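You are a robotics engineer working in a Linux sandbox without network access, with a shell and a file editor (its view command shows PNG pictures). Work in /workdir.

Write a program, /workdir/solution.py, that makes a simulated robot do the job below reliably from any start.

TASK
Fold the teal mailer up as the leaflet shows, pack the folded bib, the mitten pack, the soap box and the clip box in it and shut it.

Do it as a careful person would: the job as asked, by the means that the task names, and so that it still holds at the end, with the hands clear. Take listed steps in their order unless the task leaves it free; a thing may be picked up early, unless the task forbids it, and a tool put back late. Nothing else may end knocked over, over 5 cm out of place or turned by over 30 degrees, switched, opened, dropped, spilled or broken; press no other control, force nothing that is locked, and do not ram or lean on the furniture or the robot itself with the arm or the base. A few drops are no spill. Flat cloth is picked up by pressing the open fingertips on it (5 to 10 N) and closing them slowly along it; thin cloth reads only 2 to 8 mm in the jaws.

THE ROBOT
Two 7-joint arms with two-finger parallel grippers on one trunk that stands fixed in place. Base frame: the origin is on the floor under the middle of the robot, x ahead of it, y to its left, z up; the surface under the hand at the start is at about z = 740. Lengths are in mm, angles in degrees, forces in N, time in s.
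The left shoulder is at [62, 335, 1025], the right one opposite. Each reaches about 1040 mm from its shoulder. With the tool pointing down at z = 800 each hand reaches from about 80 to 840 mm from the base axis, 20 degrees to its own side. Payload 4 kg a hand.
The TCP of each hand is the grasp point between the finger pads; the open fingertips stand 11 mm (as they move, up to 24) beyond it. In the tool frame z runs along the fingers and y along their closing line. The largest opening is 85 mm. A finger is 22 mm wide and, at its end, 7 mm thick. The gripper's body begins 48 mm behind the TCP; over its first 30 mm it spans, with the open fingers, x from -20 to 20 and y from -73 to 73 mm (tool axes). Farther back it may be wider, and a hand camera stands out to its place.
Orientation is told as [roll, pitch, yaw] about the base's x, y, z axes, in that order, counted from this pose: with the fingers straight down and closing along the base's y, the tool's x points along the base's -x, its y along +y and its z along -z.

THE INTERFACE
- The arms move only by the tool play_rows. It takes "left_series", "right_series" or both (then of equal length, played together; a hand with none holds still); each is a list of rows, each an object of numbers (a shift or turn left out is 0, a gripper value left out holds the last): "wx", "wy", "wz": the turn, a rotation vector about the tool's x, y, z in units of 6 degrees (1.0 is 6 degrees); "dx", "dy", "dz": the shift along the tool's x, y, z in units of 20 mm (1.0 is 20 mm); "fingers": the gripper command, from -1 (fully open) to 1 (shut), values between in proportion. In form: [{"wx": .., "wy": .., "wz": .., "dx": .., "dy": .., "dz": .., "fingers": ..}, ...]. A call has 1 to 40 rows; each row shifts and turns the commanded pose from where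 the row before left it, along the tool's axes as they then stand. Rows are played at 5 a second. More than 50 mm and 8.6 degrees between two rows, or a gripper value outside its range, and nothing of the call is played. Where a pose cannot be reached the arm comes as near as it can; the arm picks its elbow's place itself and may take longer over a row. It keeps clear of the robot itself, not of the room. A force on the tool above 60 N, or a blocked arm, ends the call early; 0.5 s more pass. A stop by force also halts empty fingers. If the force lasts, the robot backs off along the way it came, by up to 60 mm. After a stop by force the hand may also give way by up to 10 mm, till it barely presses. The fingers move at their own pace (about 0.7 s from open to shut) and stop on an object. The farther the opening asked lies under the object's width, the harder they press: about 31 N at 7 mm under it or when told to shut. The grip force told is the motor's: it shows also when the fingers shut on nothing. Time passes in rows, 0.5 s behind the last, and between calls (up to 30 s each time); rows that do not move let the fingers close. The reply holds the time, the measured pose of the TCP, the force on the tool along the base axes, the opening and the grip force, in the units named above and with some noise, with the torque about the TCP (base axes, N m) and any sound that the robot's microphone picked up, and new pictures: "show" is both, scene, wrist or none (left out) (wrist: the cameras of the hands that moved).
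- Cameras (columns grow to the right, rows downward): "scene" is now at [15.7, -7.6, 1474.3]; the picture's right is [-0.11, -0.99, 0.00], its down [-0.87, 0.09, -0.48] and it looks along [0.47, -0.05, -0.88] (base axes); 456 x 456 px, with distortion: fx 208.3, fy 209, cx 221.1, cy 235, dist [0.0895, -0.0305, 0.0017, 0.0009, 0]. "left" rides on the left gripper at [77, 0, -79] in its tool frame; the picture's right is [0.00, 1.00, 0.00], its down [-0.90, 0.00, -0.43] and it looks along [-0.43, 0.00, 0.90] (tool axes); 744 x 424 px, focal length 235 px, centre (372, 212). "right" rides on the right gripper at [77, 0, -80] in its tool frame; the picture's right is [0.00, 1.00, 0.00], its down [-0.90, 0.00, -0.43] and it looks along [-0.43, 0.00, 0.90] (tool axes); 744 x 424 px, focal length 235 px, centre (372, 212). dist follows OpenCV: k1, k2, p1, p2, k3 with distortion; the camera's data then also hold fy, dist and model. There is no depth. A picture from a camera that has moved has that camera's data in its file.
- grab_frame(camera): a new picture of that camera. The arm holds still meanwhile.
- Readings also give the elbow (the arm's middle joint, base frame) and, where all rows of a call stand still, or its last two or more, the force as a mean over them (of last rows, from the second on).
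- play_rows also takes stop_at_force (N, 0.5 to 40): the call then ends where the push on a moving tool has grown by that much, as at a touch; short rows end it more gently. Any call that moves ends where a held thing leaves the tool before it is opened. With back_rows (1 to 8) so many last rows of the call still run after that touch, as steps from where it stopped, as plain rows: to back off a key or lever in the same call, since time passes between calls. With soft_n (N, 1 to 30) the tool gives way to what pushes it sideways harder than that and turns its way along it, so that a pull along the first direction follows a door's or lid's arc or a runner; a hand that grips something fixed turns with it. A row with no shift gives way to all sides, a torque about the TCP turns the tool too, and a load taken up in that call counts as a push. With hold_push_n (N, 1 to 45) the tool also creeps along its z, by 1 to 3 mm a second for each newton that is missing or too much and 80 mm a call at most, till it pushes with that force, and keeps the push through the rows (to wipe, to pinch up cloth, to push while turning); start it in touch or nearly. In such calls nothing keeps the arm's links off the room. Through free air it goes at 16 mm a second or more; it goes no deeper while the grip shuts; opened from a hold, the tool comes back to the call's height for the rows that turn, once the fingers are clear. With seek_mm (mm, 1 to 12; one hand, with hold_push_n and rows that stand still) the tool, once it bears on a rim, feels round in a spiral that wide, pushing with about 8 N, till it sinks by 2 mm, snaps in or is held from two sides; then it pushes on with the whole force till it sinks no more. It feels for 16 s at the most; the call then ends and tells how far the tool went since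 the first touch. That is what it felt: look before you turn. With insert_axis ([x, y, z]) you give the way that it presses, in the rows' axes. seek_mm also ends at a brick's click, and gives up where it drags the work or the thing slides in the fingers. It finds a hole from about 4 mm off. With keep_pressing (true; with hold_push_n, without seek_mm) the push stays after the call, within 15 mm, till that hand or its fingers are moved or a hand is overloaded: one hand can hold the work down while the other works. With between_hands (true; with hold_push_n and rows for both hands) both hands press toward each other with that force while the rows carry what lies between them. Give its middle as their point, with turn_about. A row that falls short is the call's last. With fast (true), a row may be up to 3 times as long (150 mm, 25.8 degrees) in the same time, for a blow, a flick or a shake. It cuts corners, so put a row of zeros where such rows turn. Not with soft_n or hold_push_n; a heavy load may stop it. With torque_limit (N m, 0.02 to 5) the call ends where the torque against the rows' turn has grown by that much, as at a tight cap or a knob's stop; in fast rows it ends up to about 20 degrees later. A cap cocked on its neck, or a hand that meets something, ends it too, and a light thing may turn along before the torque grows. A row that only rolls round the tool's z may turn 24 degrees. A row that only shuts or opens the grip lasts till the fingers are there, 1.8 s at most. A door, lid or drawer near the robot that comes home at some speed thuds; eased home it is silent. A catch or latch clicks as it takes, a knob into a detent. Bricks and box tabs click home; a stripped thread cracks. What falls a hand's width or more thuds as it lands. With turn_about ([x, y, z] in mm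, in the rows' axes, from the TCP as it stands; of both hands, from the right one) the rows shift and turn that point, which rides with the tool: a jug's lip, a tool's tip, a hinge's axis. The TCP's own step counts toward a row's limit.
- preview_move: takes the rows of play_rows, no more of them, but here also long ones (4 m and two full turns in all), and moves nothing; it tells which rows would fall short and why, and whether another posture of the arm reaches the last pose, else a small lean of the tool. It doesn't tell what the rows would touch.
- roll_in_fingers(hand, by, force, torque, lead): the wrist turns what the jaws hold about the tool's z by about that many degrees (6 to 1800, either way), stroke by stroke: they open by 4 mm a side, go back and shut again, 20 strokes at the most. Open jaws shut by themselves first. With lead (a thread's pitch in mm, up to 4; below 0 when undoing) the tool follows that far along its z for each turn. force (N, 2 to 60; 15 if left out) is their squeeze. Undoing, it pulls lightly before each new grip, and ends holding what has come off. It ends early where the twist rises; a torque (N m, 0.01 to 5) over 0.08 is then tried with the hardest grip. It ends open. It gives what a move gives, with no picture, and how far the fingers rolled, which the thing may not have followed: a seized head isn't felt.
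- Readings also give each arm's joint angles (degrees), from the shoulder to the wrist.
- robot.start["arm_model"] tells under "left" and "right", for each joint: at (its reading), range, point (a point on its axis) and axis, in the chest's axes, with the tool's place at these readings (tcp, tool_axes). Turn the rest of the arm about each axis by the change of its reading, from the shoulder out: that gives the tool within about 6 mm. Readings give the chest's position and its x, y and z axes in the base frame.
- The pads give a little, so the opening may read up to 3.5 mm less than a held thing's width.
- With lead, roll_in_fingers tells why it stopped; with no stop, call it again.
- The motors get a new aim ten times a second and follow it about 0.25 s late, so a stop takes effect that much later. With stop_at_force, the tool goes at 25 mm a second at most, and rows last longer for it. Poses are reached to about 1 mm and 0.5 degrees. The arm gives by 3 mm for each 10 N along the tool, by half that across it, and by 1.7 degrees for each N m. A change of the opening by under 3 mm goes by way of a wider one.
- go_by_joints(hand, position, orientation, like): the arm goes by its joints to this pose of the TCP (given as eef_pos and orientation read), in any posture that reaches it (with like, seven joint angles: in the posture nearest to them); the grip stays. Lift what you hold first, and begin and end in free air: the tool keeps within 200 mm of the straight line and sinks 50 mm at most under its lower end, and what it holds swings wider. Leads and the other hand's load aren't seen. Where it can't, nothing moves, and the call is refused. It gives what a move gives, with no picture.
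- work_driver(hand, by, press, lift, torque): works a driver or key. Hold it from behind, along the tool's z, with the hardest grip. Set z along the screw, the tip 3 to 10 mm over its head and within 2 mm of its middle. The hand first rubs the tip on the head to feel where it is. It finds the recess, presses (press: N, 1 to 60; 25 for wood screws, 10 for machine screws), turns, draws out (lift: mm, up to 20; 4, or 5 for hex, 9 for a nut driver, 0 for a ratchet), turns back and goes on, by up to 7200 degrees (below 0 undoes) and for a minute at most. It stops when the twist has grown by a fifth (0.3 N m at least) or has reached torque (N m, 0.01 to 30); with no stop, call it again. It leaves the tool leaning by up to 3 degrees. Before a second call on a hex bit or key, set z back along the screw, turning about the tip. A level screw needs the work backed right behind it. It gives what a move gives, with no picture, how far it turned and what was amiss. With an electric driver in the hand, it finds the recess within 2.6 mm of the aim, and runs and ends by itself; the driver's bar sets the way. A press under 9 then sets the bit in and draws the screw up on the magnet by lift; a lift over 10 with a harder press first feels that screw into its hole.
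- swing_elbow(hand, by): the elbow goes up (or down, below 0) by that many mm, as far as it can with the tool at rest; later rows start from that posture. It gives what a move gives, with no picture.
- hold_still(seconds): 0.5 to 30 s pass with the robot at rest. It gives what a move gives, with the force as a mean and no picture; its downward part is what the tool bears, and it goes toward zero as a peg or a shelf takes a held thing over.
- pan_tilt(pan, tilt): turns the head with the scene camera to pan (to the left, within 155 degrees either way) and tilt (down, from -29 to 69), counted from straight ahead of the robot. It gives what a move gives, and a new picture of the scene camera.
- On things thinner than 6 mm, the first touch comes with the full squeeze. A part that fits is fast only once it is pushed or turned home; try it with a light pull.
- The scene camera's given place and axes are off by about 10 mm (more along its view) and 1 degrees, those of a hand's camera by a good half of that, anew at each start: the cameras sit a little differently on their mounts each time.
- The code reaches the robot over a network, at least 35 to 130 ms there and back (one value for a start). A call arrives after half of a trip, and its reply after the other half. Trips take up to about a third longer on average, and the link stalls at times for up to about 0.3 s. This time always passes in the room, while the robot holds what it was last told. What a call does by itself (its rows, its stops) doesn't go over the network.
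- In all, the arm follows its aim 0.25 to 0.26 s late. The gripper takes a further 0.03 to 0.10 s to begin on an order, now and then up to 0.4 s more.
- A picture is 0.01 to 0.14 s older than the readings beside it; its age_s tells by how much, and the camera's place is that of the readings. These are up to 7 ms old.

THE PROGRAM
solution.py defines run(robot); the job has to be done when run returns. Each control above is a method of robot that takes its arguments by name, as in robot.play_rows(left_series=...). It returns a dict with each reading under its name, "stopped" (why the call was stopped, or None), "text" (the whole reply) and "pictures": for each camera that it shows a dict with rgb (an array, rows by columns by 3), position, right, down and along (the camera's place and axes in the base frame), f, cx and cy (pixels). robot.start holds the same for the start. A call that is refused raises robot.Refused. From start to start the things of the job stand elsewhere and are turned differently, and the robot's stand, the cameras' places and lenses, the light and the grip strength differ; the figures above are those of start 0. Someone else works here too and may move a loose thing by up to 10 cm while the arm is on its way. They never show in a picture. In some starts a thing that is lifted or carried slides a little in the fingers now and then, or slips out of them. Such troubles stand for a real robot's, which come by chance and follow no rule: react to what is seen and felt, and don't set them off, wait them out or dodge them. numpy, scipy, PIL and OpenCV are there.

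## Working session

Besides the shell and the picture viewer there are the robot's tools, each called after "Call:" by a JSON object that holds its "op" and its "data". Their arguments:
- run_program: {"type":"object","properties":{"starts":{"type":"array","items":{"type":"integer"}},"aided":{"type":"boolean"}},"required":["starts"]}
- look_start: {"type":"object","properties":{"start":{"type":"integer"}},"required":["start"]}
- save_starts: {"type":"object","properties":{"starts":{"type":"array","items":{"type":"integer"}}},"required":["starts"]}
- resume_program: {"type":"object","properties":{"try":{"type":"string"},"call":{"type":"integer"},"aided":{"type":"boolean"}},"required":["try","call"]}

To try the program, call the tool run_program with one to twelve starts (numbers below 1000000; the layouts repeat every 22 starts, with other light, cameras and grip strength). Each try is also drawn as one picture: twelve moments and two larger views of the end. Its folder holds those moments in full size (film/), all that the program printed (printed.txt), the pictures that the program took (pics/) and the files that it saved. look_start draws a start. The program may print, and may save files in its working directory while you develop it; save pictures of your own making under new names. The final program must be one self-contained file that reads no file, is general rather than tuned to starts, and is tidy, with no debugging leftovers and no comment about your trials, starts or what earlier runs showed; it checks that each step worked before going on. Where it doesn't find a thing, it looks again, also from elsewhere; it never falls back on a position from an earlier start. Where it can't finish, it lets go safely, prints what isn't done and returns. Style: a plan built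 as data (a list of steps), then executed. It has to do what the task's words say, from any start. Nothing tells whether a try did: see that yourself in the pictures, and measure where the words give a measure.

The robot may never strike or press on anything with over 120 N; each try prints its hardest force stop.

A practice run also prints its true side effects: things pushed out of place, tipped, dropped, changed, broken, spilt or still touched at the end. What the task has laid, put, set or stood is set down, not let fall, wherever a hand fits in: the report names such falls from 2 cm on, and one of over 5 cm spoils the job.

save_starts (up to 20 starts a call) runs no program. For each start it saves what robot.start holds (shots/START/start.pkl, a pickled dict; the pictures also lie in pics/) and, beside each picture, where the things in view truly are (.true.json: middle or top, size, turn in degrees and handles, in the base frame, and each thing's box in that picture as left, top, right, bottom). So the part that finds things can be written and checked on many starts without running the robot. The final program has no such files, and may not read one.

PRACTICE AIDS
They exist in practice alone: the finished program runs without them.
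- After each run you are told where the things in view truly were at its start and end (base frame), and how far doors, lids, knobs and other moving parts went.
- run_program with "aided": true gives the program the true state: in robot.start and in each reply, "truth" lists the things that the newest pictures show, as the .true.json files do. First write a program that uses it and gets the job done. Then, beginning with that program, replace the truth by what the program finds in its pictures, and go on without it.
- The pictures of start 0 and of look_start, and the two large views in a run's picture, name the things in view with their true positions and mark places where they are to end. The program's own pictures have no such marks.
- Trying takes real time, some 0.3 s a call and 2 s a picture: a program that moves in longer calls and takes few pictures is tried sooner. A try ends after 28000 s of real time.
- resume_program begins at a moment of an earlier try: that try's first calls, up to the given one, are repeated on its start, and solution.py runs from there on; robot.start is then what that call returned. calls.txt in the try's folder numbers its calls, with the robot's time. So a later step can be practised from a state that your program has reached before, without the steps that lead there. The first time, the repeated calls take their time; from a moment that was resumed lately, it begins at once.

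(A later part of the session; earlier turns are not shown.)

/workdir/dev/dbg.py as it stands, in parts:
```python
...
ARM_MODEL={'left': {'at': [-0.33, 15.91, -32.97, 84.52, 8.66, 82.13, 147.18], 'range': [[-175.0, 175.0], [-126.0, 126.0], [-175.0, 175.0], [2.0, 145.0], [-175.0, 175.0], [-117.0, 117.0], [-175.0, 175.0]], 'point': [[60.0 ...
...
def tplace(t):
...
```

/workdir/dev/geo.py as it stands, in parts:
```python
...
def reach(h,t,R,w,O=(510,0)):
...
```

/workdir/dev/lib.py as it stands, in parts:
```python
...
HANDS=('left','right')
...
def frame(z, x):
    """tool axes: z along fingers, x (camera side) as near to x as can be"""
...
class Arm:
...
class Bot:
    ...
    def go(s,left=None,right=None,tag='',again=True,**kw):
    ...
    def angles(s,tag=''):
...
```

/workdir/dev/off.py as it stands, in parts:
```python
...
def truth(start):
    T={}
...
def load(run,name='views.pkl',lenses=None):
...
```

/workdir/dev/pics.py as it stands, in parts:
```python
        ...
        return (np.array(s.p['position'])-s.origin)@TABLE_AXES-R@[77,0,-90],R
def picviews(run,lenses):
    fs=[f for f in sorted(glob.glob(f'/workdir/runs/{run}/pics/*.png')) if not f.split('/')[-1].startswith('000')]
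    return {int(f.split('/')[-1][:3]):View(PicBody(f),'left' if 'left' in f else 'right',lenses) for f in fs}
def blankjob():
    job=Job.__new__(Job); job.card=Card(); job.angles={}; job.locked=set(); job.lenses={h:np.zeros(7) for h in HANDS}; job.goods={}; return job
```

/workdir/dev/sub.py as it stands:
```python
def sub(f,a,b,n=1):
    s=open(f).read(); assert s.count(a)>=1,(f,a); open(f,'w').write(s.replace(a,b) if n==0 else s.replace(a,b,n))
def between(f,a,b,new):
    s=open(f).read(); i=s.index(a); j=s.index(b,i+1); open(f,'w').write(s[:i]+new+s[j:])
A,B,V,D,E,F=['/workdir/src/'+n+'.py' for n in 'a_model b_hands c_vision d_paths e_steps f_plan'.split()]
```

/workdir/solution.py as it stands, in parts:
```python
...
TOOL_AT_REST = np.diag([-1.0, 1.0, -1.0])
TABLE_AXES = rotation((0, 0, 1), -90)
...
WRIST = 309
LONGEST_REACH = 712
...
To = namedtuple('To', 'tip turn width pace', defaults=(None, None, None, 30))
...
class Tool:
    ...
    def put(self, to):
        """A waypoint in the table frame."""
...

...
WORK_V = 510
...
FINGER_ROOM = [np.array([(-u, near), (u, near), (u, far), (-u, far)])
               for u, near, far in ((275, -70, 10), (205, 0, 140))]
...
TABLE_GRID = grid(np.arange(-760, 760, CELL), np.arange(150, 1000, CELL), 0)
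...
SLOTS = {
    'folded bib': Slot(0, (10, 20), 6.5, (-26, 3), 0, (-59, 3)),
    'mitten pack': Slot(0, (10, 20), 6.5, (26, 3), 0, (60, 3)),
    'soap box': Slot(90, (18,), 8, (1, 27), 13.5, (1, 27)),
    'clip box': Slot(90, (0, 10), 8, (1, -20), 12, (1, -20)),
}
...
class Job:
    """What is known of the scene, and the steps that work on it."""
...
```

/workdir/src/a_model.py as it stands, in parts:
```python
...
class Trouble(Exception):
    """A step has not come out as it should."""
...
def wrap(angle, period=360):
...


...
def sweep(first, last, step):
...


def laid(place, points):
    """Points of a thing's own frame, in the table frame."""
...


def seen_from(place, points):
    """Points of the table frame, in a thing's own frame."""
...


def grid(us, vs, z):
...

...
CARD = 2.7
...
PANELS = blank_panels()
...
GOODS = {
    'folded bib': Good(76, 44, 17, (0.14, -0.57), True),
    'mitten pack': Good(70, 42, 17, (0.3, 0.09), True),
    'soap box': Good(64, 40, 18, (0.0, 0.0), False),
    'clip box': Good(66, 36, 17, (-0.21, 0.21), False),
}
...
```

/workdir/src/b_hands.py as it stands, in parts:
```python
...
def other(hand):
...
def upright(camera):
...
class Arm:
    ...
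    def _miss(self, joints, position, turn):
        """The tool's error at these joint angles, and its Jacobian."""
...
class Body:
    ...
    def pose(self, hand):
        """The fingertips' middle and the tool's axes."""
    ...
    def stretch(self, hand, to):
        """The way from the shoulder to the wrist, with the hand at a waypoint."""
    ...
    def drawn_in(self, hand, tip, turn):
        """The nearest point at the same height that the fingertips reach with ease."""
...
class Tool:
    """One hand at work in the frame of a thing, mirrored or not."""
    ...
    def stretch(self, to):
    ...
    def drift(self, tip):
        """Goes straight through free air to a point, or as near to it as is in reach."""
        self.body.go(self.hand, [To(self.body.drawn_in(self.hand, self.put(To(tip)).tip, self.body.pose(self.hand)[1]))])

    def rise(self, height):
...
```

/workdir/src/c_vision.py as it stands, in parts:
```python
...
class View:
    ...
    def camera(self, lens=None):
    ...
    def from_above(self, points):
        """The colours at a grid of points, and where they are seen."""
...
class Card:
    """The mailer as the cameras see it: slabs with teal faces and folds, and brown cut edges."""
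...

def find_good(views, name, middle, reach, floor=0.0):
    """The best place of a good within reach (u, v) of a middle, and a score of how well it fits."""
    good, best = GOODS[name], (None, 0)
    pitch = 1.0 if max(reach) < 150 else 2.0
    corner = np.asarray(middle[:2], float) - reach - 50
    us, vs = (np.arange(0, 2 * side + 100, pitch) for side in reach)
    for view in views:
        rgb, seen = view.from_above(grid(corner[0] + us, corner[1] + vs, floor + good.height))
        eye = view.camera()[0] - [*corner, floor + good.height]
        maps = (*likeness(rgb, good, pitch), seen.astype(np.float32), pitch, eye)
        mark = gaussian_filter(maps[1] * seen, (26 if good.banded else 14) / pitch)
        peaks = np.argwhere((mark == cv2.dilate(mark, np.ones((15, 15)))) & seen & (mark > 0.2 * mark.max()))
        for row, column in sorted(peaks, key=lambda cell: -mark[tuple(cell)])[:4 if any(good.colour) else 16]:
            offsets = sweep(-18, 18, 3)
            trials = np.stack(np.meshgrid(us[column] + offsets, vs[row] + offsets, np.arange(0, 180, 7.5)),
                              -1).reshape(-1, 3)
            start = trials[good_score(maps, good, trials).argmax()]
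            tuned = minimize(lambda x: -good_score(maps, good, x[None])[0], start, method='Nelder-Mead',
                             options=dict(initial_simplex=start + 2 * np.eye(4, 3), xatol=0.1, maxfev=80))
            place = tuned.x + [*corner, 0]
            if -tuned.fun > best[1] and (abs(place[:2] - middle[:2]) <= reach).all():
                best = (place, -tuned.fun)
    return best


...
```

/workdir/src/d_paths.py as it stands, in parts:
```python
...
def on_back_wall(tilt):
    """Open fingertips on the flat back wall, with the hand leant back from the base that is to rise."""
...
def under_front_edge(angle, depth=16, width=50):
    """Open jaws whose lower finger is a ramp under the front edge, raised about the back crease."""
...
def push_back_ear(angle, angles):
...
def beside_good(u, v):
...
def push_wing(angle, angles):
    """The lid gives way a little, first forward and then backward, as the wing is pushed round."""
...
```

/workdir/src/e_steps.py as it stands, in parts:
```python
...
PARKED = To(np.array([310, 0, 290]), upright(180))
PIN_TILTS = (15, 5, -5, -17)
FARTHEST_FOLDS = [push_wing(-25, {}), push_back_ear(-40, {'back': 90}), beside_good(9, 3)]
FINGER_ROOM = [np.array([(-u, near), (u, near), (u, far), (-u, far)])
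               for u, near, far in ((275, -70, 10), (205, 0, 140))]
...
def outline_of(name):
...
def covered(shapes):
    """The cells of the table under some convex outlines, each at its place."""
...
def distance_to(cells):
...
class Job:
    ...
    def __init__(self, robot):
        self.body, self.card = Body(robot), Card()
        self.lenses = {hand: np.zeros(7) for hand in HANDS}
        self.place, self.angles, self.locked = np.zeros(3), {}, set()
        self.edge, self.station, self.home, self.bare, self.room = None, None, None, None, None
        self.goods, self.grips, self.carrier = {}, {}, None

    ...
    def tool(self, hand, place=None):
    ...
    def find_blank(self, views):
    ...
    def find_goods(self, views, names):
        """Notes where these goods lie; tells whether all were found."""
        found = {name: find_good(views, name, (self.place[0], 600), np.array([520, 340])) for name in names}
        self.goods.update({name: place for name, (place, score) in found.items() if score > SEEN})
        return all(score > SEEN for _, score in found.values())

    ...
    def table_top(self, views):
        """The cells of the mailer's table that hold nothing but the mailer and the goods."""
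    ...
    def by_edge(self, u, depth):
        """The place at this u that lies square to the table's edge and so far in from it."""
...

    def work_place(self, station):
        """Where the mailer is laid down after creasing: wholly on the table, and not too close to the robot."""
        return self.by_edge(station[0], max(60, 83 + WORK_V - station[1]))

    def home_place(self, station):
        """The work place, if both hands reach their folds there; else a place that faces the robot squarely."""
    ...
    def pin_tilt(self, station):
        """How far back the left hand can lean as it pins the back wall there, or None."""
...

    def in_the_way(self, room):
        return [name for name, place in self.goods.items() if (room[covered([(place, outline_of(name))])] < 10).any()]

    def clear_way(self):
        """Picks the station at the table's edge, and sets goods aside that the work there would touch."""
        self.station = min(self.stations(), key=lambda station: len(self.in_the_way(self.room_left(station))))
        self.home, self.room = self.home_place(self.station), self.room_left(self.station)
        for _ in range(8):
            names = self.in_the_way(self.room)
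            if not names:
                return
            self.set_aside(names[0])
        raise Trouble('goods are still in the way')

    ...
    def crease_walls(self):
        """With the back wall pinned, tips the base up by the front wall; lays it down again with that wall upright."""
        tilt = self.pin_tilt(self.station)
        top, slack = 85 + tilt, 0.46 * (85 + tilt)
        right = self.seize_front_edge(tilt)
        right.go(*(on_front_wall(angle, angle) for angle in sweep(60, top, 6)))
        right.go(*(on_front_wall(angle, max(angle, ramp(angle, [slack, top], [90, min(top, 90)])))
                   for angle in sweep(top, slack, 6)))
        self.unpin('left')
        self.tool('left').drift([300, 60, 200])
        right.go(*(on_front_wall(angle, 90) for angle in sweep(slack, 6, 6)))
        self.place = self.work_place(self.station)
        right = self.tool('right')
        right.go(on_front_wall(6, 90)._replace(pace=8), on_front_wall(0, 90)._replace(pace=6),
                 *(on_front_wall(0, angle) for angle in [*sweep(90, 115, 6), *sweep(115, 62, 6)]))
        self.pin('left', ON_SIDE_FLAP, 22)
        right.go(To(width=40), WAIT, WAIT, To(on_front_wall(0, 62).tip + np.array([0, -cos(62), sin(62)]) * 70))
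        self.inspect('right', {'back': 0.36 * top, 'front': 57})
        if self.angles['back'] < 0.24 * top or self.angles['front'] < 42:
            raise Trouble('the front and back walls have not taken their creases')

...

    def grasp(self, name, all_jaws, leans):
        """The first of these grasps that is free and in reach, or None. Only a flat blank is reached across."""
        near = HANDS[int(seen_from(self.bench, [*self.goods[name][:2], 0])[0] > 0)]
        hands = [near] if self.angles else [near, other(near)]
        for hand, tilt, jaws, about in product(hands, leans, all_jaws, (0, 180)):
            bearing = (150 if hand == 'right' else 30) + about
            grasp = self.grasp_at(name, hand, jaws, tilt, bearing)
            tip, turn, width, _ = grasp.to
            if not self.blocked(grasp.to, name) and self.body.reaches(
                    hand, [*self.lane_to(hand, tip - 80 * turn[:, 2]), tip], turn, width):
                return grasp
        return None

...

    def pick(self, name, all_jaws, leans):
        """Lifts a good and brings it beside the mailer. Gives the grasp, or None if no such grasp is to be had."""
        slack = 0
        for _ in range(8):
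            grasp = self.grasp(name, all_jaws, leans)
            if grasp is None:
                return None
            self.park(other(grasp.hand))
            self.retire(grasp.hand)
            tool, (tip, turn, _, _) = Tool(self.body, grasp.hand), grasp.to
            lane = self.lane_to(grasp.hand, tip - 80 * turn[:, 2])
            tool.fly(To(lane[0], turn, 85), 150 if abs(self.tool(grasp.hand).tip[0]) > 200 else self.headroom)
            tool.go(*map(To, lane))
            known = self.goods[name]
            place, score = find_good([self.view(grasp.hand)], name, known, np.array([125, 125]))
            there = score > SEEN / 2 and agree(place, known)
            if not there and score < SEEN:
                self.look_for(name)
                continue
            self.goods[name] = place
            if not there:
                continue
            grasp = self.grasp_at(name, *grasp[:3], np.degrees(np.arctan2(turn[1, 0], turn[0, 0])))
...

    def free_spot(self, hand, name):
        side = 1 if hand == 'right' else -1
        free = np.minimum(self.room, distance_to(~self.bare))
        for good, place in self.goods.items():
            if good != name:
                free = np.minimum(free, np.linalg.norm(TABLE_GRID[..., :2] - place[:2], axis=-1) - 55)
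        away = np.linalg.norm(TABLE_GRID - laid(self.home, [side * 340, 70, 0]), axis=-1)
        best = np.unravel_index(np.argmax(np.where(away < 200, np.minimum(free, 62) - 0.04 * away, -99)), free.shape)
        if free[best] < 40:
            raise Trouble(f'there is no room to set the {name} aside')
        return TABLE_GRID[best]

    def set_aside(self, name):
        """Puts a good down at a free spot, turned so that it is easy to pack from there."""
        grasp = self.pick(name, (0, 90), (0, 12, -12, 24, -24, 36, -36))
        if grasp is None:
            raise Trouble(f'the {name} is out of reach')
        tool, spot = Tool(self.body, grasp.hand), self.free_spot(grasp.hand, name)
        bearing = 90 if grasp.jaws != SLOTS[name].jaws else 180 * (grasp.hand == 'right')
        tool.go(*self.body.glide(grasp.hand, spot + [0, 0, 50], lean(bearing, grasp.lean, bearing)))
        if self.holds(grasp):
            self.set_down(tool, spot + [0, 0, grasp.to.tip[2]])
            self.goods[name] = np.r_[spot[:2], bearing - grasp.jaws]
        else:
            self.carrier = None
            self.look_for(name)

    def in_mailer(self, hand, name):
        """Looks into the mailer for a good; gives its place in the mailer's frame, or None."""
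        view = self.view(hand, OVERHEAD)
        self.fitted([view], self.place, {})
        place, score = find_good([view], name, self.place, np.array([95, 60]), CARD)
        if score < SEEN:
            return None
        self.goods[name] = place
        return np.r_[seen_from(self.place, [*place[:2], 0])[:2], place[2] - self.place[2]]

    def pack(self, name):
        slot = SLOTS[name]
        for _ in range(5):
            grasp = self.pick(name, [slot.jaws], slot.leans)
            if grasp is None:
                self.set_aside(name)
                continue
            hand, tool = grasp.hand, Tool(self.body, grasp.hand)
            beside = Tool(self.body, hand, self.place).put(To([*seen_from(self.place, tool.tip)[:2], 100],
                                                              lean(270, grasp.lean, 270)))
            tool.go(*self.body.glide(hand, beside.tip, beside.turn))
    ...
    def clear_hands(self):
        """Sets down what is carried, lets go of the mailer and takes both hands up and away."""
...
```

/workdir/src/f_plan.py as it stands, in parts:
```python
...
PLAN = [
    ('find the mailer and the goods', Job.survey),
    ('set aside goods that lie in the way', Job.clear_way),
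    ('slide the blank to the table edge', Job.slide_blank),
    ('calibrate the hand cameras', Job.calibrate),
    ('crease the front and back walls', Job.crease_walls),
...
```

View /tmp/a.png

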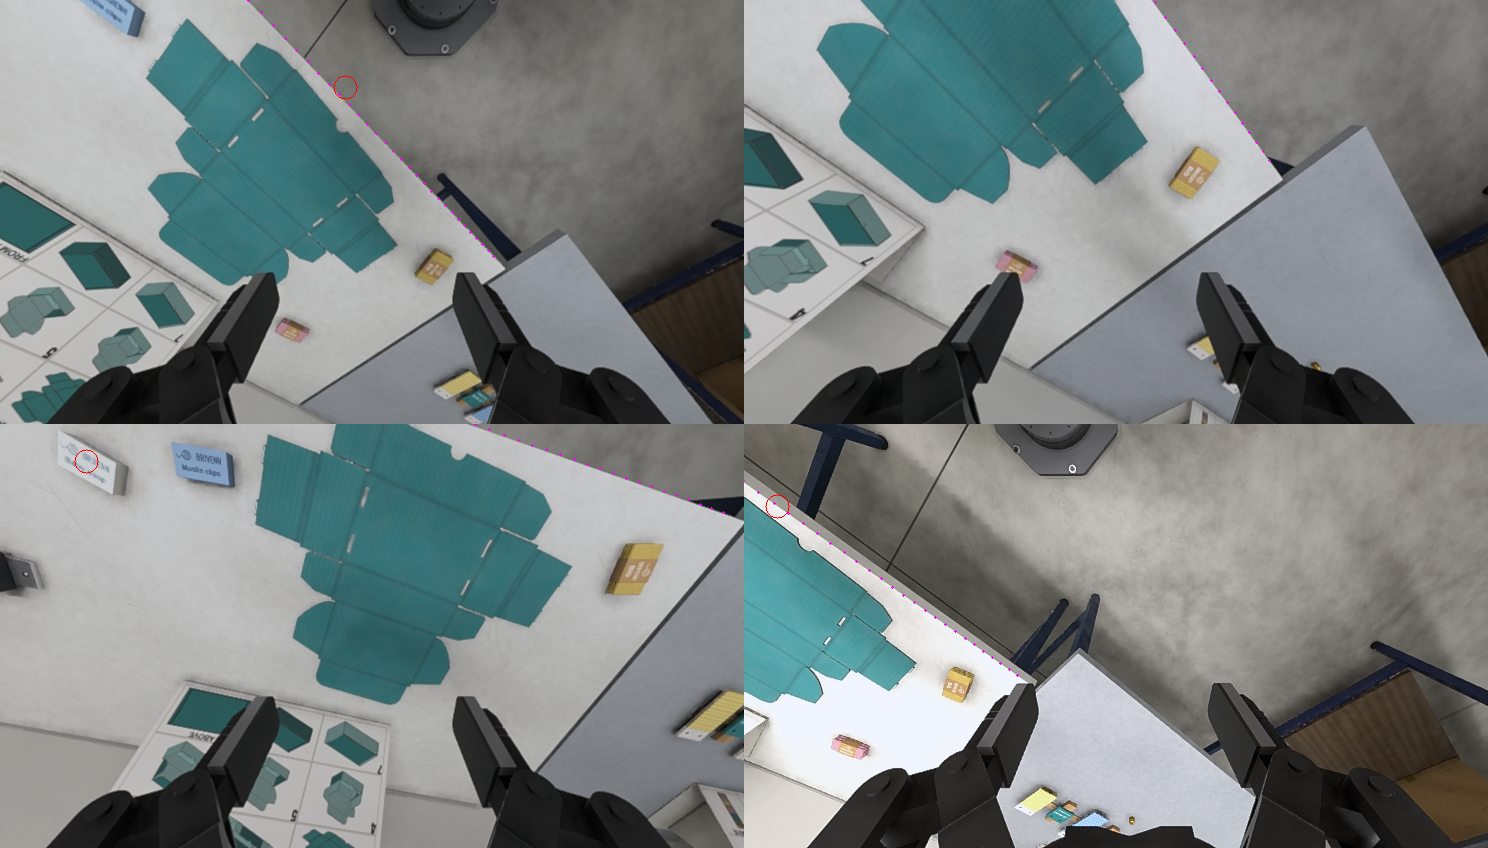

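```bash
cd /workdir; python - <<'P'
exec(open('dev/sub.py').read())
between(V,"def find_good(","        maps = (",'''def find_good(views, name, frame, reach, floor=0.0):
    """The best place of a good within reach (u, v) of the middle of a frame, and a score of how well it fits."""
    good, best = GOODS[name], (None, 0)
    pitch = 1.0 if max(reach) < 150 else 2.0
    corner = -50.0 - np.array(reach)
    us, vs = (np.arange(0, 2 * side + 100, pitch) for side in reach)
    for view in views:
        rgb, seen = view.from_above(laid(frame, grid(corner[0] + us, corner[1] + vs, floor + good.height)))
        eye = seen_from(frame, view.camera()[0]) - [*corner, floor + good.height]
''')
sub(V,"""            place = tuned.x + [*corner, 0]
            if -tuned.fun > best[1] and (abs(place[:2] - middle[:2]) <= reach).all():
                best = (place, -tuned.fun)
""","""            spot = tuned.x[:2] + corner
            if -tuned.fun > best[1] and (abs(spot) <= reach).all():
                best = (np.r_[laid(frame, [*spot, 0])[:2], tuned.x[2] + frame[2]], -tuned.fun)
""")
sub(E,"""        found = {name: find_good(views, name, (self.place[0], 600), np.array([520, 340])) for name in names}
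""","""        middle = np.r_[laid(self.edge, [0, 290, 0])[:2], self.edge[2]]
        found = {name: find_good(views, name, middle, (560, 268)) for name in names}
""")
sub(E,"find_good([self.view(grasp.hand)], name, known, np.array([125, 125]))","find_good([self.view(grasp.hand)], name, known, (125, 125))")
sub(E,"self.place, np.array([95, 60]), CARD)","self.place, (95, 60), CARD)")
sub(B,"""        self.body.go(self.hand, [To(self.body.drawn_in(self.hand, self.put(To(tip)).tip, self.body.pose(self.hand)[1]))])
""","""        tip = self.body.drawn_in(self.hand, self.put(To(tip)).tip, self.body.pose(self.hand)[1])
        self.body.go(self.hand, [To(tip)])
""")
P
cat > dev/dry.py <<'P'
"""kinematic dry run: python dev/dry.py LAYOUT"""
exec(open('/workdir/dev/replay.py').read())
LAY=int(sys.argv[1]); st=pickle.load(open(f'/workdir/shots/{LAY}/start.pkl','rb')); st.setdefault('arm_model',ARM_MODEL)
class Mock:
    class Refused(Exception): pass
    def __init__(s):
        s.start=st; s.r={k:v for k,v in st.items() if k!='pictures'}; s.r['text']=''
        s.arms={h:Arm(st['arm_model'][h],np.array(st['chest position'])) for h in HANDS}
        s.q={h:np.array(st[h+'_joint angles'],float) for h in HANDS}; s.notes=[]
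        s.p={h:(np.array(st[h+'_eef_pos'],float),Rotation.from_euler('xyz',st[h+'_orientation'],degrees=True).as_matrix()@TOOL_AT_REST) for h in HANDS}
    def track(s,h,p,R):
        a=s.arms[h]; q=s.q[h]
        for _ in range(25):
            e,J=a._miss(q,p,R)
            if abs(e).max()<3e-4: break
            free=np.ones(7)
            for _ in range(3):
                Jf=J*free; d=np.degrees(Jf.T@np.linalg.solve(Jf@Jf.T+1e-3*np.eye(6),e))
                free=free*~(((q+d)>a.range[:,1])|((q+d)<a.range[:,0]))
            q=np.clip(q+d*min(1,15/max(abs(d).max(),1e-9)),*a.range.T)
        s.q[h]=q; s.p[h]=(p,R); d=np.linalg.norm(p-WRIST*R[:,2]-a.shoulder)
        lim=[f'j{i+1}={q[i]:.0f}' for i in range(7) if min(q[i]-a.range[i,0],a.range[i,1]-q[i])<3]
        err=np.linalg.norm(e[:3])*300+np.degrees(np.linalg.norm(e[3:]))
        if d>722 or d<255 or err>1.5 or lim: s.notes.append((h,round(d),round(err),tuple(lim),((p-[0,0,740])@TABLE_AXES).round().tolist()))
        s.r[h+'_eef_pos']=p.tolist(); s.r[h+'_orientation']=Rotation.from_matrix(R@TOOL_AT_REST).as_euler('xyz',degrees=True).tolist(); s.r[h+'_joint angles']=q.tolist()
        w=[s.p[k][0]-np.outer([0,100,200,300],s.p[k][1][:,2]) for k in HANDS]; gap=np.linalg.norm(w[0][:,None]-w[1],axis=-1).min()
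        if gap<135: s.notes.append(('GAP',round(gap)))
    def play_rows(s,**k):
        for h in HANDS:
            for row in k.get(h+'_series',[]):
                p,R=s.p[h]; g=lambda *n:np.array([row.get(x,0) for x in n])
                s.track(h,p+R@g('dx','dy','dz')*20,R@Rotation.from_rotvec(g('wx','wy','wz')*6,degrees=True).as_matrix())
                if 'fingers' in row: s.r[h+'_width']=(1-row['fingers'])*42.5
        s.flush('rows'); return dict(s.r)
    def go_by_joints(s,hand,position,orientation,like):
        s.q[hand]=np.array(like); s.track(hand,np.array(position),Rotation.from_euler('xyz',orientation,degrees=True).as_matrix()@TOOL_AT_REST); s.flush('jump'); return dict(s.r)
    def hold_still(s,seconds): return dict(s.r)
    def flush(s,what):
        if s.notes:
            fr=[f.name for f in traceback.extract_stack()[:-2] if f.name not in('go','call','<module>','jump')]
            print('   ',what,'/'.join(fr[-3:]),len(s.notes),s.notes[0],s.notes[-1] if len(s.notes)>1 else '')
        s.notes=[]
robot=Mock(); job=Job(robot); T=truth(LAY)
job.place=tplace(T['teal mailer']); job.goods={n:tplace(T[n]) if n in T else np.array([693,205,130.]) for n in GOODS}
job.edge=np.array([264,402.3,-45]) if LAY==3 else np.array([job.place[0],float(sys.argv[2]),0])
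e=seen_from(job.edge,TABLE_GRID); job.bare=(e[...,1]>0)&(e[...,1]<560)&(e[...,0]>(-375 if LAY==3 else -520))&(e[...,0]<600)&~((abs(e[...,0])<200)&(e[...,1]>440))
View=lambda *a:None
def fitted(s,views,place,expected): s.angles={**s.angles,**expected}; return True
Job.fitted=fitted; Job.holds=lambda s,g:True
Card.fit=lambda s,v,p,a,*x,**k:(p,a); Card.support=lambda *a:np.ones(99)
def touch(s,tip,force): s.go(To(s.tip+(np.asarray(tip)-s.tip)*0.6)); return True
Tool.touch=touch
def grip(s,width=0):
    s.go(To(width=width)); return 9 if traceback.extract_stack()[-2].name=='seat_tabs' else width or 3
Tool.grip=grip
st_=Job.seat_tabs; Job.seat_tabs=staticmethod(lambda t:st_(t) or True)
def find_good(views,name,frame,reach,floor=0):
    if floor:
        sl=SLOTS[name]; spot=sl.place if 'push_out' in [f.name for f in traceback.extract_stack()] else sl.spot
        return np.r_[laid(job.place,[*spot,0])[:2],job.place[2]+90-sl.jaws],1
    return job.goods[name],1
for i,(what,step,*a) in list(enumerate(PLAN))[1:]:
    print(i,what,job.place.round(),*( [job.station,job.home,job.goods] if i==2 else []))
    if i in(14,): job.angles['back']=80
    if i==16: job.angles['back']=80
    step(job,*a)
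job.clear_hands()
P
time python dev/dry.py 3 2>&1 | cut -c1-260
```

```text
1 set aside goods that lie in the way [370. 507. -50.]
Traceback (most recent call last):
  File "/workdir/dev/dry.py", line 66, in <module>
    step(job,*a)
    ~~~~^^^^^^^^
  File "<string>", line 235, in clear_way
  File "<string>", line 219, in stations
Trouble: no place at the table edge is in reach of both hands
real	0m1.514s
user	0m1.561s
sys	0m0.133s
```

```bash
cd /workdir; sed '/^for i,(what/,$d' dev/dry.py > /tmp/d.py; cat >> /tmp/d.py <<'P'
for u in range(120,320,20):
    s=job.by_edge(u,60); print(s,[round(job.tool('left',s).stretch(on_back_wall(t))) for t in PIN_TILTS],round(job.tool('right',s).stretch(under_front_edge(0))),job.work_place(s),round(job.tool('left',job.work_place(s)).stretch(ON_SIDE_FLAP)))
P
python /tmp/d.py 3
```

```text
[120.  631.2 -45. ] [919, 866, 811, 747] 477 [120.  631.2 -45. ] 776
[140.  611.2 -45. ] [914, 861, 806, 741] 449 [140.  611.2 -45. ] 766
[160.  591.2 -45. ] [910, 856, 801, 736] 420 [160.  591.2 -45. ] 757
[180.  571.2 -45. ] [907, 853, 797, 732] 392 [180.  571.2 -45. ] 749
[200.  551.2 -45. ] [905, 850, 795, 729] 364 [200.  551.2 -45. ] 742
[220.  531.2 -45. ] [904, 849, 793, 727] 336 [220.  533.8 -45. ] 739
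[240.  511.2 -45. ] [903, 848, 793, 727] 307 [240. 542. -45.] 757
[260.  491.2 -45. ] [903, 849, 793, 727] 279 [260.  550.3 -45. ] 775
[280.  471.2 -45. ] [905, 850, 794, 728] 251 [280.  558.6 -45. ] 793
[300.  451.2 -45. ] [907, 852, 797, 731] 223 [300.  566.9 -45. ] 812
```

```bash
cd /workdir; python - <<'P'
exec(open('dev/sub.py').read())
between(E,"    def work_place(self","    def in_the_way(",'''    def along_edge(self, depth, u):
        """Places at this depth all along the table's edge, the nearest to this u first."""
        return [self.by_edge(step, depth) for step in sorted(range(-400, 401, 20), key=lambda step: abs(step - u))]

    def strain(self, place, poses):
        """By how much the worst of some poses of the hands lies outside the arms' easy range."""
        stretches = [self.tool(hand, place).stretch(to) for hand, to in poses]
        return max(0, max(stretches) - LONGEST_REACH, SHORTEST_REACH - min(stretches))

    def choose_places(self):
        """Places for creasing the walls, for standing them up and for the rest, with the fewest goods in the way.

        At a table that the robot faces they are straight ahead. At a turned one they are where both hands reach."""
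        def easiest(places, poses):
            return sorted(places, key=lambda place: self.strain(place, poses))

        def places_for(station):
            depth = max(60, WORK_V + seen_from(self.edge, [0, 0, 0])[1])
            stand = easiest([self.by_edge(station[0], depth), *self.along_edge(50, station[0])], STANDING_POSES)[0]
            facing = [place * [1, 1, 0] for place in self.along_edge(88, stand[0])]
            return station, stand, easiest([stand, *facing], FOLDING_POSES)[0]

        stations = easiest(self.along_edge(83, 0) + self.along_edge(50, self.place[0]), CREASING_POSES)[:5]
        return min(map(places_for, stations), key=lambda places: len(self.in_the_way(self.room_left(*places))))

    def room_left(self, station, stand, home):
        """For each cell of the table, how far it is from all that the blank and the fingers will sweep."""
        swing = wrap(self.place[2] - station[2])
        stops = [station + [*(self.place - station)[:2], swing], station + [0, 0, swing], station, stand, home]
        return distance_to(covered([(place, panel.outline) for first, last in zip(stops, stops[1:])
                                    for place in np.linspace(first, last, 16) for panel in PANELS.values()]
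                                   + list(product((stand, home), FINGER_ROOM))))

''')
sub(E,"""        self.station = min(self.stations(), key=lambda station: len(self.in_the_way(self.room_left(station))))
        self.home, self.room = self.home_place(self.station), self.room_left(self.station)
""","""        self.station, self.stand, self.home = self.choose_places()
        self.room = self.room_left(self.station, self.stand, self.home)
""")
sub(E,"Picks the station at the table's edge, and sets goods aside that the work there would touch.","Picks the places to work at, and sets goods aside that the work there would touch.")
sub(E,"        self.edge, self.station, self.home, self.bare, self.room = None, None, None, None, None\n","        self.edge = self.station = self.stand = self.home = self.bare = self.room = None\n")
between(E,"PIN_TILTS =","FINGER_ROOM =","""PIN_TILTS = (15, 10, 0, -10, -20)
CREASING_POSES = [('left', on_back_wall(PIN_TILTS[-1])), ('right', under_front_edge(0))]
STANDING_POSES = [('left', ON_SIDE_FLAP)]
FOLDING_POSES = list(product(HANDS, (push_wing(-25, {}), push_back_ear(-40, {'back': 90}), beside_good(9, 3))))
""")
sub(E,"        tilt = self.pin_tilt(self.station)\n","        tilt = min(PIN_TILTS, key=lambda tilt: self.strain(self.station, [('left', on_back_wall(tilt))]))\n")
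sub(E,"self.place = self.work_place(self.station)","self.place = self.stand")
P
time python dev/dry.py 3 2>&1 | cut -c1-260
```

```text
1 set aside goods that lie in the way [370. 507. -50.]
Traceback (most recent call last):
  File "/workdir/dev/dry.py", line 66, in <module>
    step(job,*a)
    ~~~~^^^^^^^^
  File "<string>", line 238, in clear_way
  File "<string>", line 600, in set_aside
  File "<string>", line 592, in free_spot
Trouble: there is no room to set the folded bib aside
real	0m3.474s
user	0m3.410s
sys	0m0.143s
```

```bash
cd /workdir; sed '/^for i,(what/,$d' dev/dry.py > /tmp/d.py; cat >> /tmp/d.py <<'P'
job.station,job.stand,job.home=job.choose_places(); print(job.station,job.stand,job.home)
room=job.room_left(job.station,job.stand,job.home); print(job.in_the_way(room)); print(job.grasp('folded bib',(0,90),(0,12,-12,24,-24,36,-36)))
exec(open('/workdir/dev/pics.py').read().split('\n',1)[1].replace('View(','V0('))
ns={}; exec(open('/workdir/dev/pics.py').read(),ns); j=ns['blankjob'](); vs=list(ns['picviews']('068_start47',j.lenses).values()); j.find_blank(vs[:4]); j.goods=job.goods
bare=j.table_top(vs); pickle.dump(bare,open('/tmp/bare3.pkl','wb'))
im=np.zeros(bare.shape+(3,),np.uint8); im[bare]=(150,150,150); im[room==0]+=np.array([0,80,80],np.uint8)
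im[covered([(p,outline_of(n)) for n,p in job.goods.items()])]=(255,0,0)
im[covered([(job.home,np.array([(-103,-60),(103,-60),(103,60),(-103,60)]))])]=(0,0,255)
Image.fromarray(im[::-1]).resize((1260,675),0).save('/tmp/a.png')
P
python /tmp/d.py 3
```

```text
[260. 477. -45.] [320. 417. -45.] [260.  530.8  -0. ]
['folded bib']
Grasp(hand='left', jaws=0, lean=12, span=44, to=To(tip=array([105. , 701. ,   6.5]), turn=array([[-0.5, -0.9,  0.1],
       [-0.8,  0.5,  0.2],
       [-0.2, -0. , -1. ]]), width=62, pace=30))
```

View /tmp/a.png

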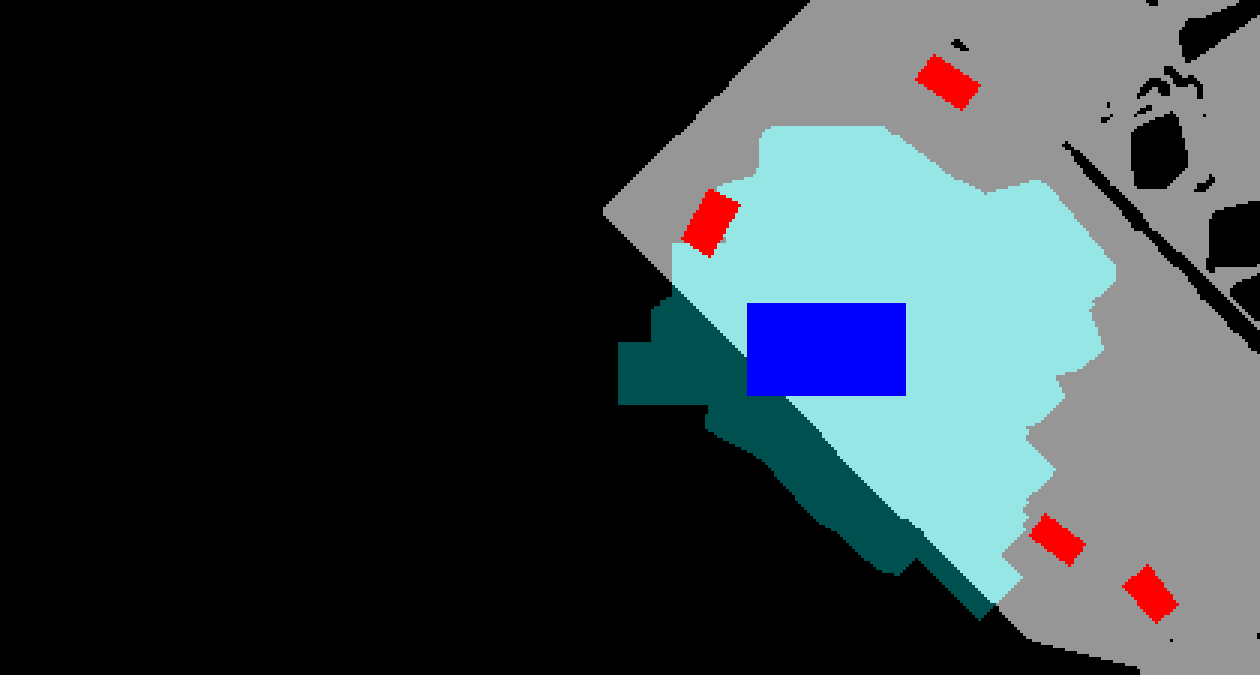

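```bash
cd /workdir; python - <<'P'
exec(open('dev/sub.py').read())
between(E,"    def grasp(self, name","            bearing = (150",'''    def grasp(self, name, hands, all_jaws, leans):
        """The first of these grasps that is free and in reach, or None. No hand reaches across standing walls."""
        u, v, _ = seen_from(self.bench, [*self.goods[name][:2], 0])
        near = HANDS[int(u > 0)]
        able = [near] if self.angles and v < 220 else [near, other(near)]
        for hand, tilt, jaws, about in product([hand for hand in able if hand in hands], leans, all_jaws, (0, 180)):
''')
sub(E,"def pick(self, name, all_jaws, leans):","def pick(self, name, hands, all_jaws, leans):")
sub(E,"self.grasp(name, all_jaws, leans)","self.grasp(name, hands, all_jaws, leans)")
sub(E,"self.pick(name, [slot.jaws], slot.leans)","self.pick(name, HANDS, [slot.jaws], slot.leans)")
between(E,"    def free_spot(","        bearing = 90 if grasp.jaws",'''    def free_spot(self, hand, name):
        """The best spot for setting a good aside on this hand's side of the mailer, or None."""
        side = 1 if hand == 'right' else -1
        free = np.minimum(self.room, distance_to(~self.bare))
        for good, place in self.goods.items():
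            if good != name:
                free = np.minimum(free, np.linalg.norm(TABLE_GRID[..., :2] - place[:2], axis=-1) - 55)
        points = seen_from(self.home, TABLE_GRID)
        away = np.linalg.norm(points - [side * 340, 70, 0], axis=-1)
        stretch = np.linalg.norm(TABLE_GRID + self.body.stretch(hand, To(np.zeros(3), upright(0))), axis=-1)
        usable = (free > 40) & (away < 300) & (side * points[..., 0] > 170) & (stretch > 320) & (stretch < 670)
        return TABLE_GRID[usable][np.argmax((np.minimum(free, 62) - 0.04 * away)[usable])] if usable.any() else None

    def set_aside(self, name):
        """Puts a good down at a free spot, turned so that it is easy to pack from there."""
        spots = {hand: spot for hand in HANDS if (spot := self.free_spot(hand, name)) is not None}
        grasp = self.pick(name, spots, (0, 90), (0, 12, -12, 24, -24, 36, -36))
        if grasp is None:
            raise Trouble(f'the {name} is out of reach, or there is no room to set it aside')
        tool, spot = Tool(self.body, grasp.hand), spots[grasp.hand]
''')
P
sed -i "s|^View=lambda|if LAY==3: job.bare=pickle.load(open('/tmp/bare3.pkl','rb'))\nView=lambda|" dev/dry.py; cp /tmp/bare3.pkl dev/; sed -i 's|/tmp/bare3|/workdir/dev/bare3|' dev/dry.py
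time python dev/dry.py 3 2>&1 | cut -c1-260
```

```text
1 set aside goods that lie in the way [370. 507. -50.]
    rows clear_way/set_aside/pick 1 ('right', 247, 0, ('j4=143',), [430.0, 265.0, 74.0]) 
2 slide the blank to the table edge [370. 507. -50.] [260. 477. -45.] [260.  530.8  -0. ] {'folded bib': array([684., 572., 180.]), 'mitten pack': array([422., 888., 145.]), 'soap box': array([693., 205., 130.]), 'clip box': array([568., 278., 141.])}
3 calibrate the hand cameras [260. 477. -45.]
    jump calibrate/view/fly 1 ('left', 712, 0, ('j7=174',), [88.0, 537.0, 301.0]) 
4 crease the front and back walls [260. 477. -45.]
    rows crease_walls 5 ('right', 255, 0, ('j4=143',), [330.0, 314.0, 65.0]) ('right', 190, 36, ('j4=143',), [312.0, 296.0, 58.0])
    rows crease_walls 7 ('right', 190, 36, ('j4=143',), [312.0, 296.0, 58.0]) ('right', 214, 24, ('j4=143',), [290.0, 274.0, 118.0])
    rows fly/rise/drift 2 ('right', 228, 15, ('j4=143',), [290.0, 274.0, 144.0]) ('right', 244, 0, ('j4=144',), [290.0, 274.0, 170.0])
    rows inspect/view/fly 2 ('right', 241, 0, ('j4=144',), [291.0, 275.0, 166.0]) ('right', 237, 3, ('j4=144',), [294.0, 277.0, 159.0])
5 stand the back and front walls up [320. 417. -45.]
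    rows stand_walls/hold_front 1 ('right', 257, 0, ('j4=142',), [314.0, 305.0, 47.0]) 
6 fold the left back ear in [260. 531.  -0.]
7 fold the left front ear in [260. 531.  -0.]
8 pass the front wall to the left hand [260. 531.  -0.]
9 fold the right back ear in [260. 531.  -0.]
    jump bend/fly 1 ('right', 712, 1, ('j6=117',), [443.0, 594.0, 303.0]) 
    rows bend 19 ('right', 714, 0, ('j6=117',), [448.0, 602.0, 278.0]) ('right', 404, 0, ('j7=175',), [386.0, 538.0, 49.0])
    rows bend 13 ('right', 390, 0, ('j7=175',), [382.0, 537.0, 51.0]) ('right', 346, 0, ('j7=172',), [327.0, 555.0, 59.0])
    rows bend 12 ('right', 346, 0, ('j7=172',), [327.0, 555.0, 59.0]) ('right', 413, 0, ('j7=172',), [400.0, 530.0, 93.0])
10 fold the right front ear in [260. 531.  -0.]
11 raise the right side wall [260. 531.  -0.]
12 pass the front wall to the right hand [260. 531.  -0.]
13 raise the left side wall [260. 531.  -0.]
14 roll the left side wall in [260. 531.  -0.]
    rows roll_side/true_back_wall 2 ('left', 730, 0, (), [177.0, 672.0, 228.0]) ('left', 724, 0, (), [177.0, 664.0, 229.0])
15 pass the front wall to the left hand [260. 531.  -0.]
16 roll the right side wall in [260. 531.  -0.]
    rows roll_side 29 ('right', 500, 0, ('j7=-173',), [415.0, 531.0, 121.0]) ('right', 477, 0, ('j7=-174',), [348.0, 531.0, 42.0])
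    rows roll_side 3 ('right', 476, 0, ('j7=-174',), [352.0, 531.0, 39.0]) ('right', 476, 0, ('j7=-174',), [352.0, 531.0, 39.0])
    rows roll_side/<lambda>/seat_tabs 13 ('right', 476, 0, ('j7=-173',), [352.0, 531.0, 37.0]) ('right', 477, 0, ('j7=-173',), [360.0, 531.0, 38.0])
    rows <lambda>/seat_tabs/grip 1 ('right', 477, 0, ('j7=-173',), [360.0, 531.0, 38.0]) 
    rows roll_side/<lambda>/seat_tabs 9 ('right', 476, 0, ('j7=-173',), [360.0, 531.0, 36.0]) ('right', 476, 0, ('j7=-173',), [360.0, 531.0, 35.0])
    rows roll_side/<lambda>/seat_tabs 11 ('right', 476, 0, ('j7=-173',), [360.0, 531.0, 35.0]) ('right', 491, 0, ('j7=-173',), [360.0, 531.0, 109.0])
    rows roll_side/<lambda>/seat_tabs 1 ('right', 488, 0, ('j7=-173',), [360.0, 531.0, 98.0]) 
    rows <lambda>/seat_tabs/touch 1 ('right', 485, 0, ('j7=-173',), [360.0, 531.0, 83.0]) 
    rows roll_side/<lambda>/seat_tabs 1 ('right', 488, 0, ('j7=-173',), [360.0, 531.0, 98.0]) 
    rows <lambda>/seat_tabs/touch 1 ('right', 485, 0, ('j7=-173',), [360.0, 531.0, 83.0]) 
    rows roll_side/<lambda>/seat_tabs 1 ('right', 488, 0, ('j7=-173',), [360.0, 531.0, 98.0]) 
    rows <lambda>/seat_tabs/touch 1 ('right', 485, 0, ('j7=-173',), [360.0, 531.0, 83.0]) 
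    rows seat_tabs/rise/drift 3 ('right', 490, 0, ('j7=-173',), [360.0, 531.0, 107.0]) ('right', 505, 0, ('j7=-174',), [360.0, 531.0, 154.0])
    rows fly/rise/drift 6 ('right', 515, 0, ('j7=-174',), [360.0, 531.0, 180.0]) ('right', 580, 0, ('j7=-174',), [360.0, 531.0, 312.0])
    rows roll_side/view/fly 4 ('right', 580, 0, ('j7=-174',), [360.0, 531.0, 313.0]) ('right', 573, 0, ('j7=-174',), [360.0, 531.0, 299.0])
17 let go of the front wall [260. 531.  -0.]
18 pack the folded bib [260. 531.  -0.]
    rows fly/rise/drift 5 ('right', 467, 0, ('j7=-173',), [234.0, 517.0, 190.0]) ('right', 531, 0, ('j7=-175',), [234.0, 517.0, 309.0])
    rows in_mailer/view/fly 2 ('right', 529, 0, ('j7=-174',), [234.0, 518.0, 305.0]) ('right', 526, 0, ('j7=-174',), [234.0, 519.0, 299.0])
    rows pack/push_out 6 ('left', 723, 0, (), [245.0, 501.0, 181.0]) ('GAP', 108)
    rows pack/push_out 28 ('left', 742, 4, ('j4=5',), [273.0, 530.0, 97.0]) ('GAP', 116)
    rows pack/push_out 7 ('left', 731, 0, (), [268.0, 530.0, 32.0]) ('GAP', 134)
19 pack the mitten pack [260. 531.  -0.]
    rows pack/set_aside 4 ('right', 725, 0, (), [657.0, 570.0, 63.0]) ('right', 786, 39, (), [684.0, 582.0, 63.0])
    rows pack/set_aside/set_down 10 ('right', 786, 39, (), [684.0, 582.0, 58.0]) ('right', 786, 38, (), [684.0, 582.0, 23.0])
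    rows pack/set_aside/set_down 8 ('right', 785, 37, (), [684.0, 580.0, 21.0]) ('right', 784, 37, (), [684.0, 580.0, 46.0])
    rows pack/pick/retire 6 ('right', 785, 37, (), [684.0, 580.0, 68.0]) ('right', 722, 0, ('j6=115',), [607.0, 544.0, 91.0])
    rows pack/push_out 3 ('GAP', 128) ('GAP', 109)
    rows pack/push_out 14 ('GAP', 108) ('GAP', 117)
    rows pack/push_out 3 ('GAP', 121) ('GAP', 130)
20 pack the soap box [260. 531.  -0.]
    rows pack 6 ('right', 382, 0, ('j7=-173',), [328.0, 518.0, 109.0]) ('right', 415, 0, ('j7=-172',), [261.0, 552.0, 85.0])
    rows pack 2 ('right', 398, 0, ('j7=-173',), [261.0, 528.0, 104.0]) ('right', 393, 0, ('j7=-175',), [261.0, 516.0, 124.0])
    rows fly/rise/drift 6 ('right', 404, 0, ('j7=-175',), [261.0, 516.0, 154.0]) ('right', 484, 0, ('j7=-175',), [261.0, 516.0, 303.0])
    rows in_mailer/view/fly 1 ('right', 482, 0, ('j7=-174',), [261.0, 517.0, 299.0]) 
21 pack the clip box [260. 531.  -0.]
22 hold the front wall [260. 531.  -0.]
23 fold the left wing in [260. 531.  -0.]
24 let go of the front wall [260. 531.  -0.]
25 hold the front wall [260. 531.  -0.]
26 fold the right wing in [260. 531.  -0.]
    jump bend/fly 1 ('right', 712, 5, ('j6=117',), [446.0, 581.0, 308.0]) 
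    rows bend 6 ('right', 718, 5, ('j6=117',), [452.0, 595.0, 287.0]) ('right', 722, 0, (), [451.0, 636.0, 172.0])
27 bend the tuck flap [260. 531.  -0.]
    rows bend_tuck 32 ('GAP', 132) ('GAP', 126)
    rows bend_tuck 4 ('GAP', 125) ('GAP', 125)
    rows fly/rise/drift 3 ('GAP', 123) ('GAP', 133)
    rows inspect/view/fly 2 ('GAP', 131) ('GAP', 129)
28 let go of the front wall [260. 531.  -0.]
29 shut the lid [260. 531.  -0.]
    rows shut_lid 5 ('right', 262, 0, ('j4=143',), [295.0, 487.0, 105.0]) ('right', 296, 0, ('j7=173',), [295.0, 484.0, 100.0])
real	0m29.829s
user	0m28.567s
sys	0m0.290s
```

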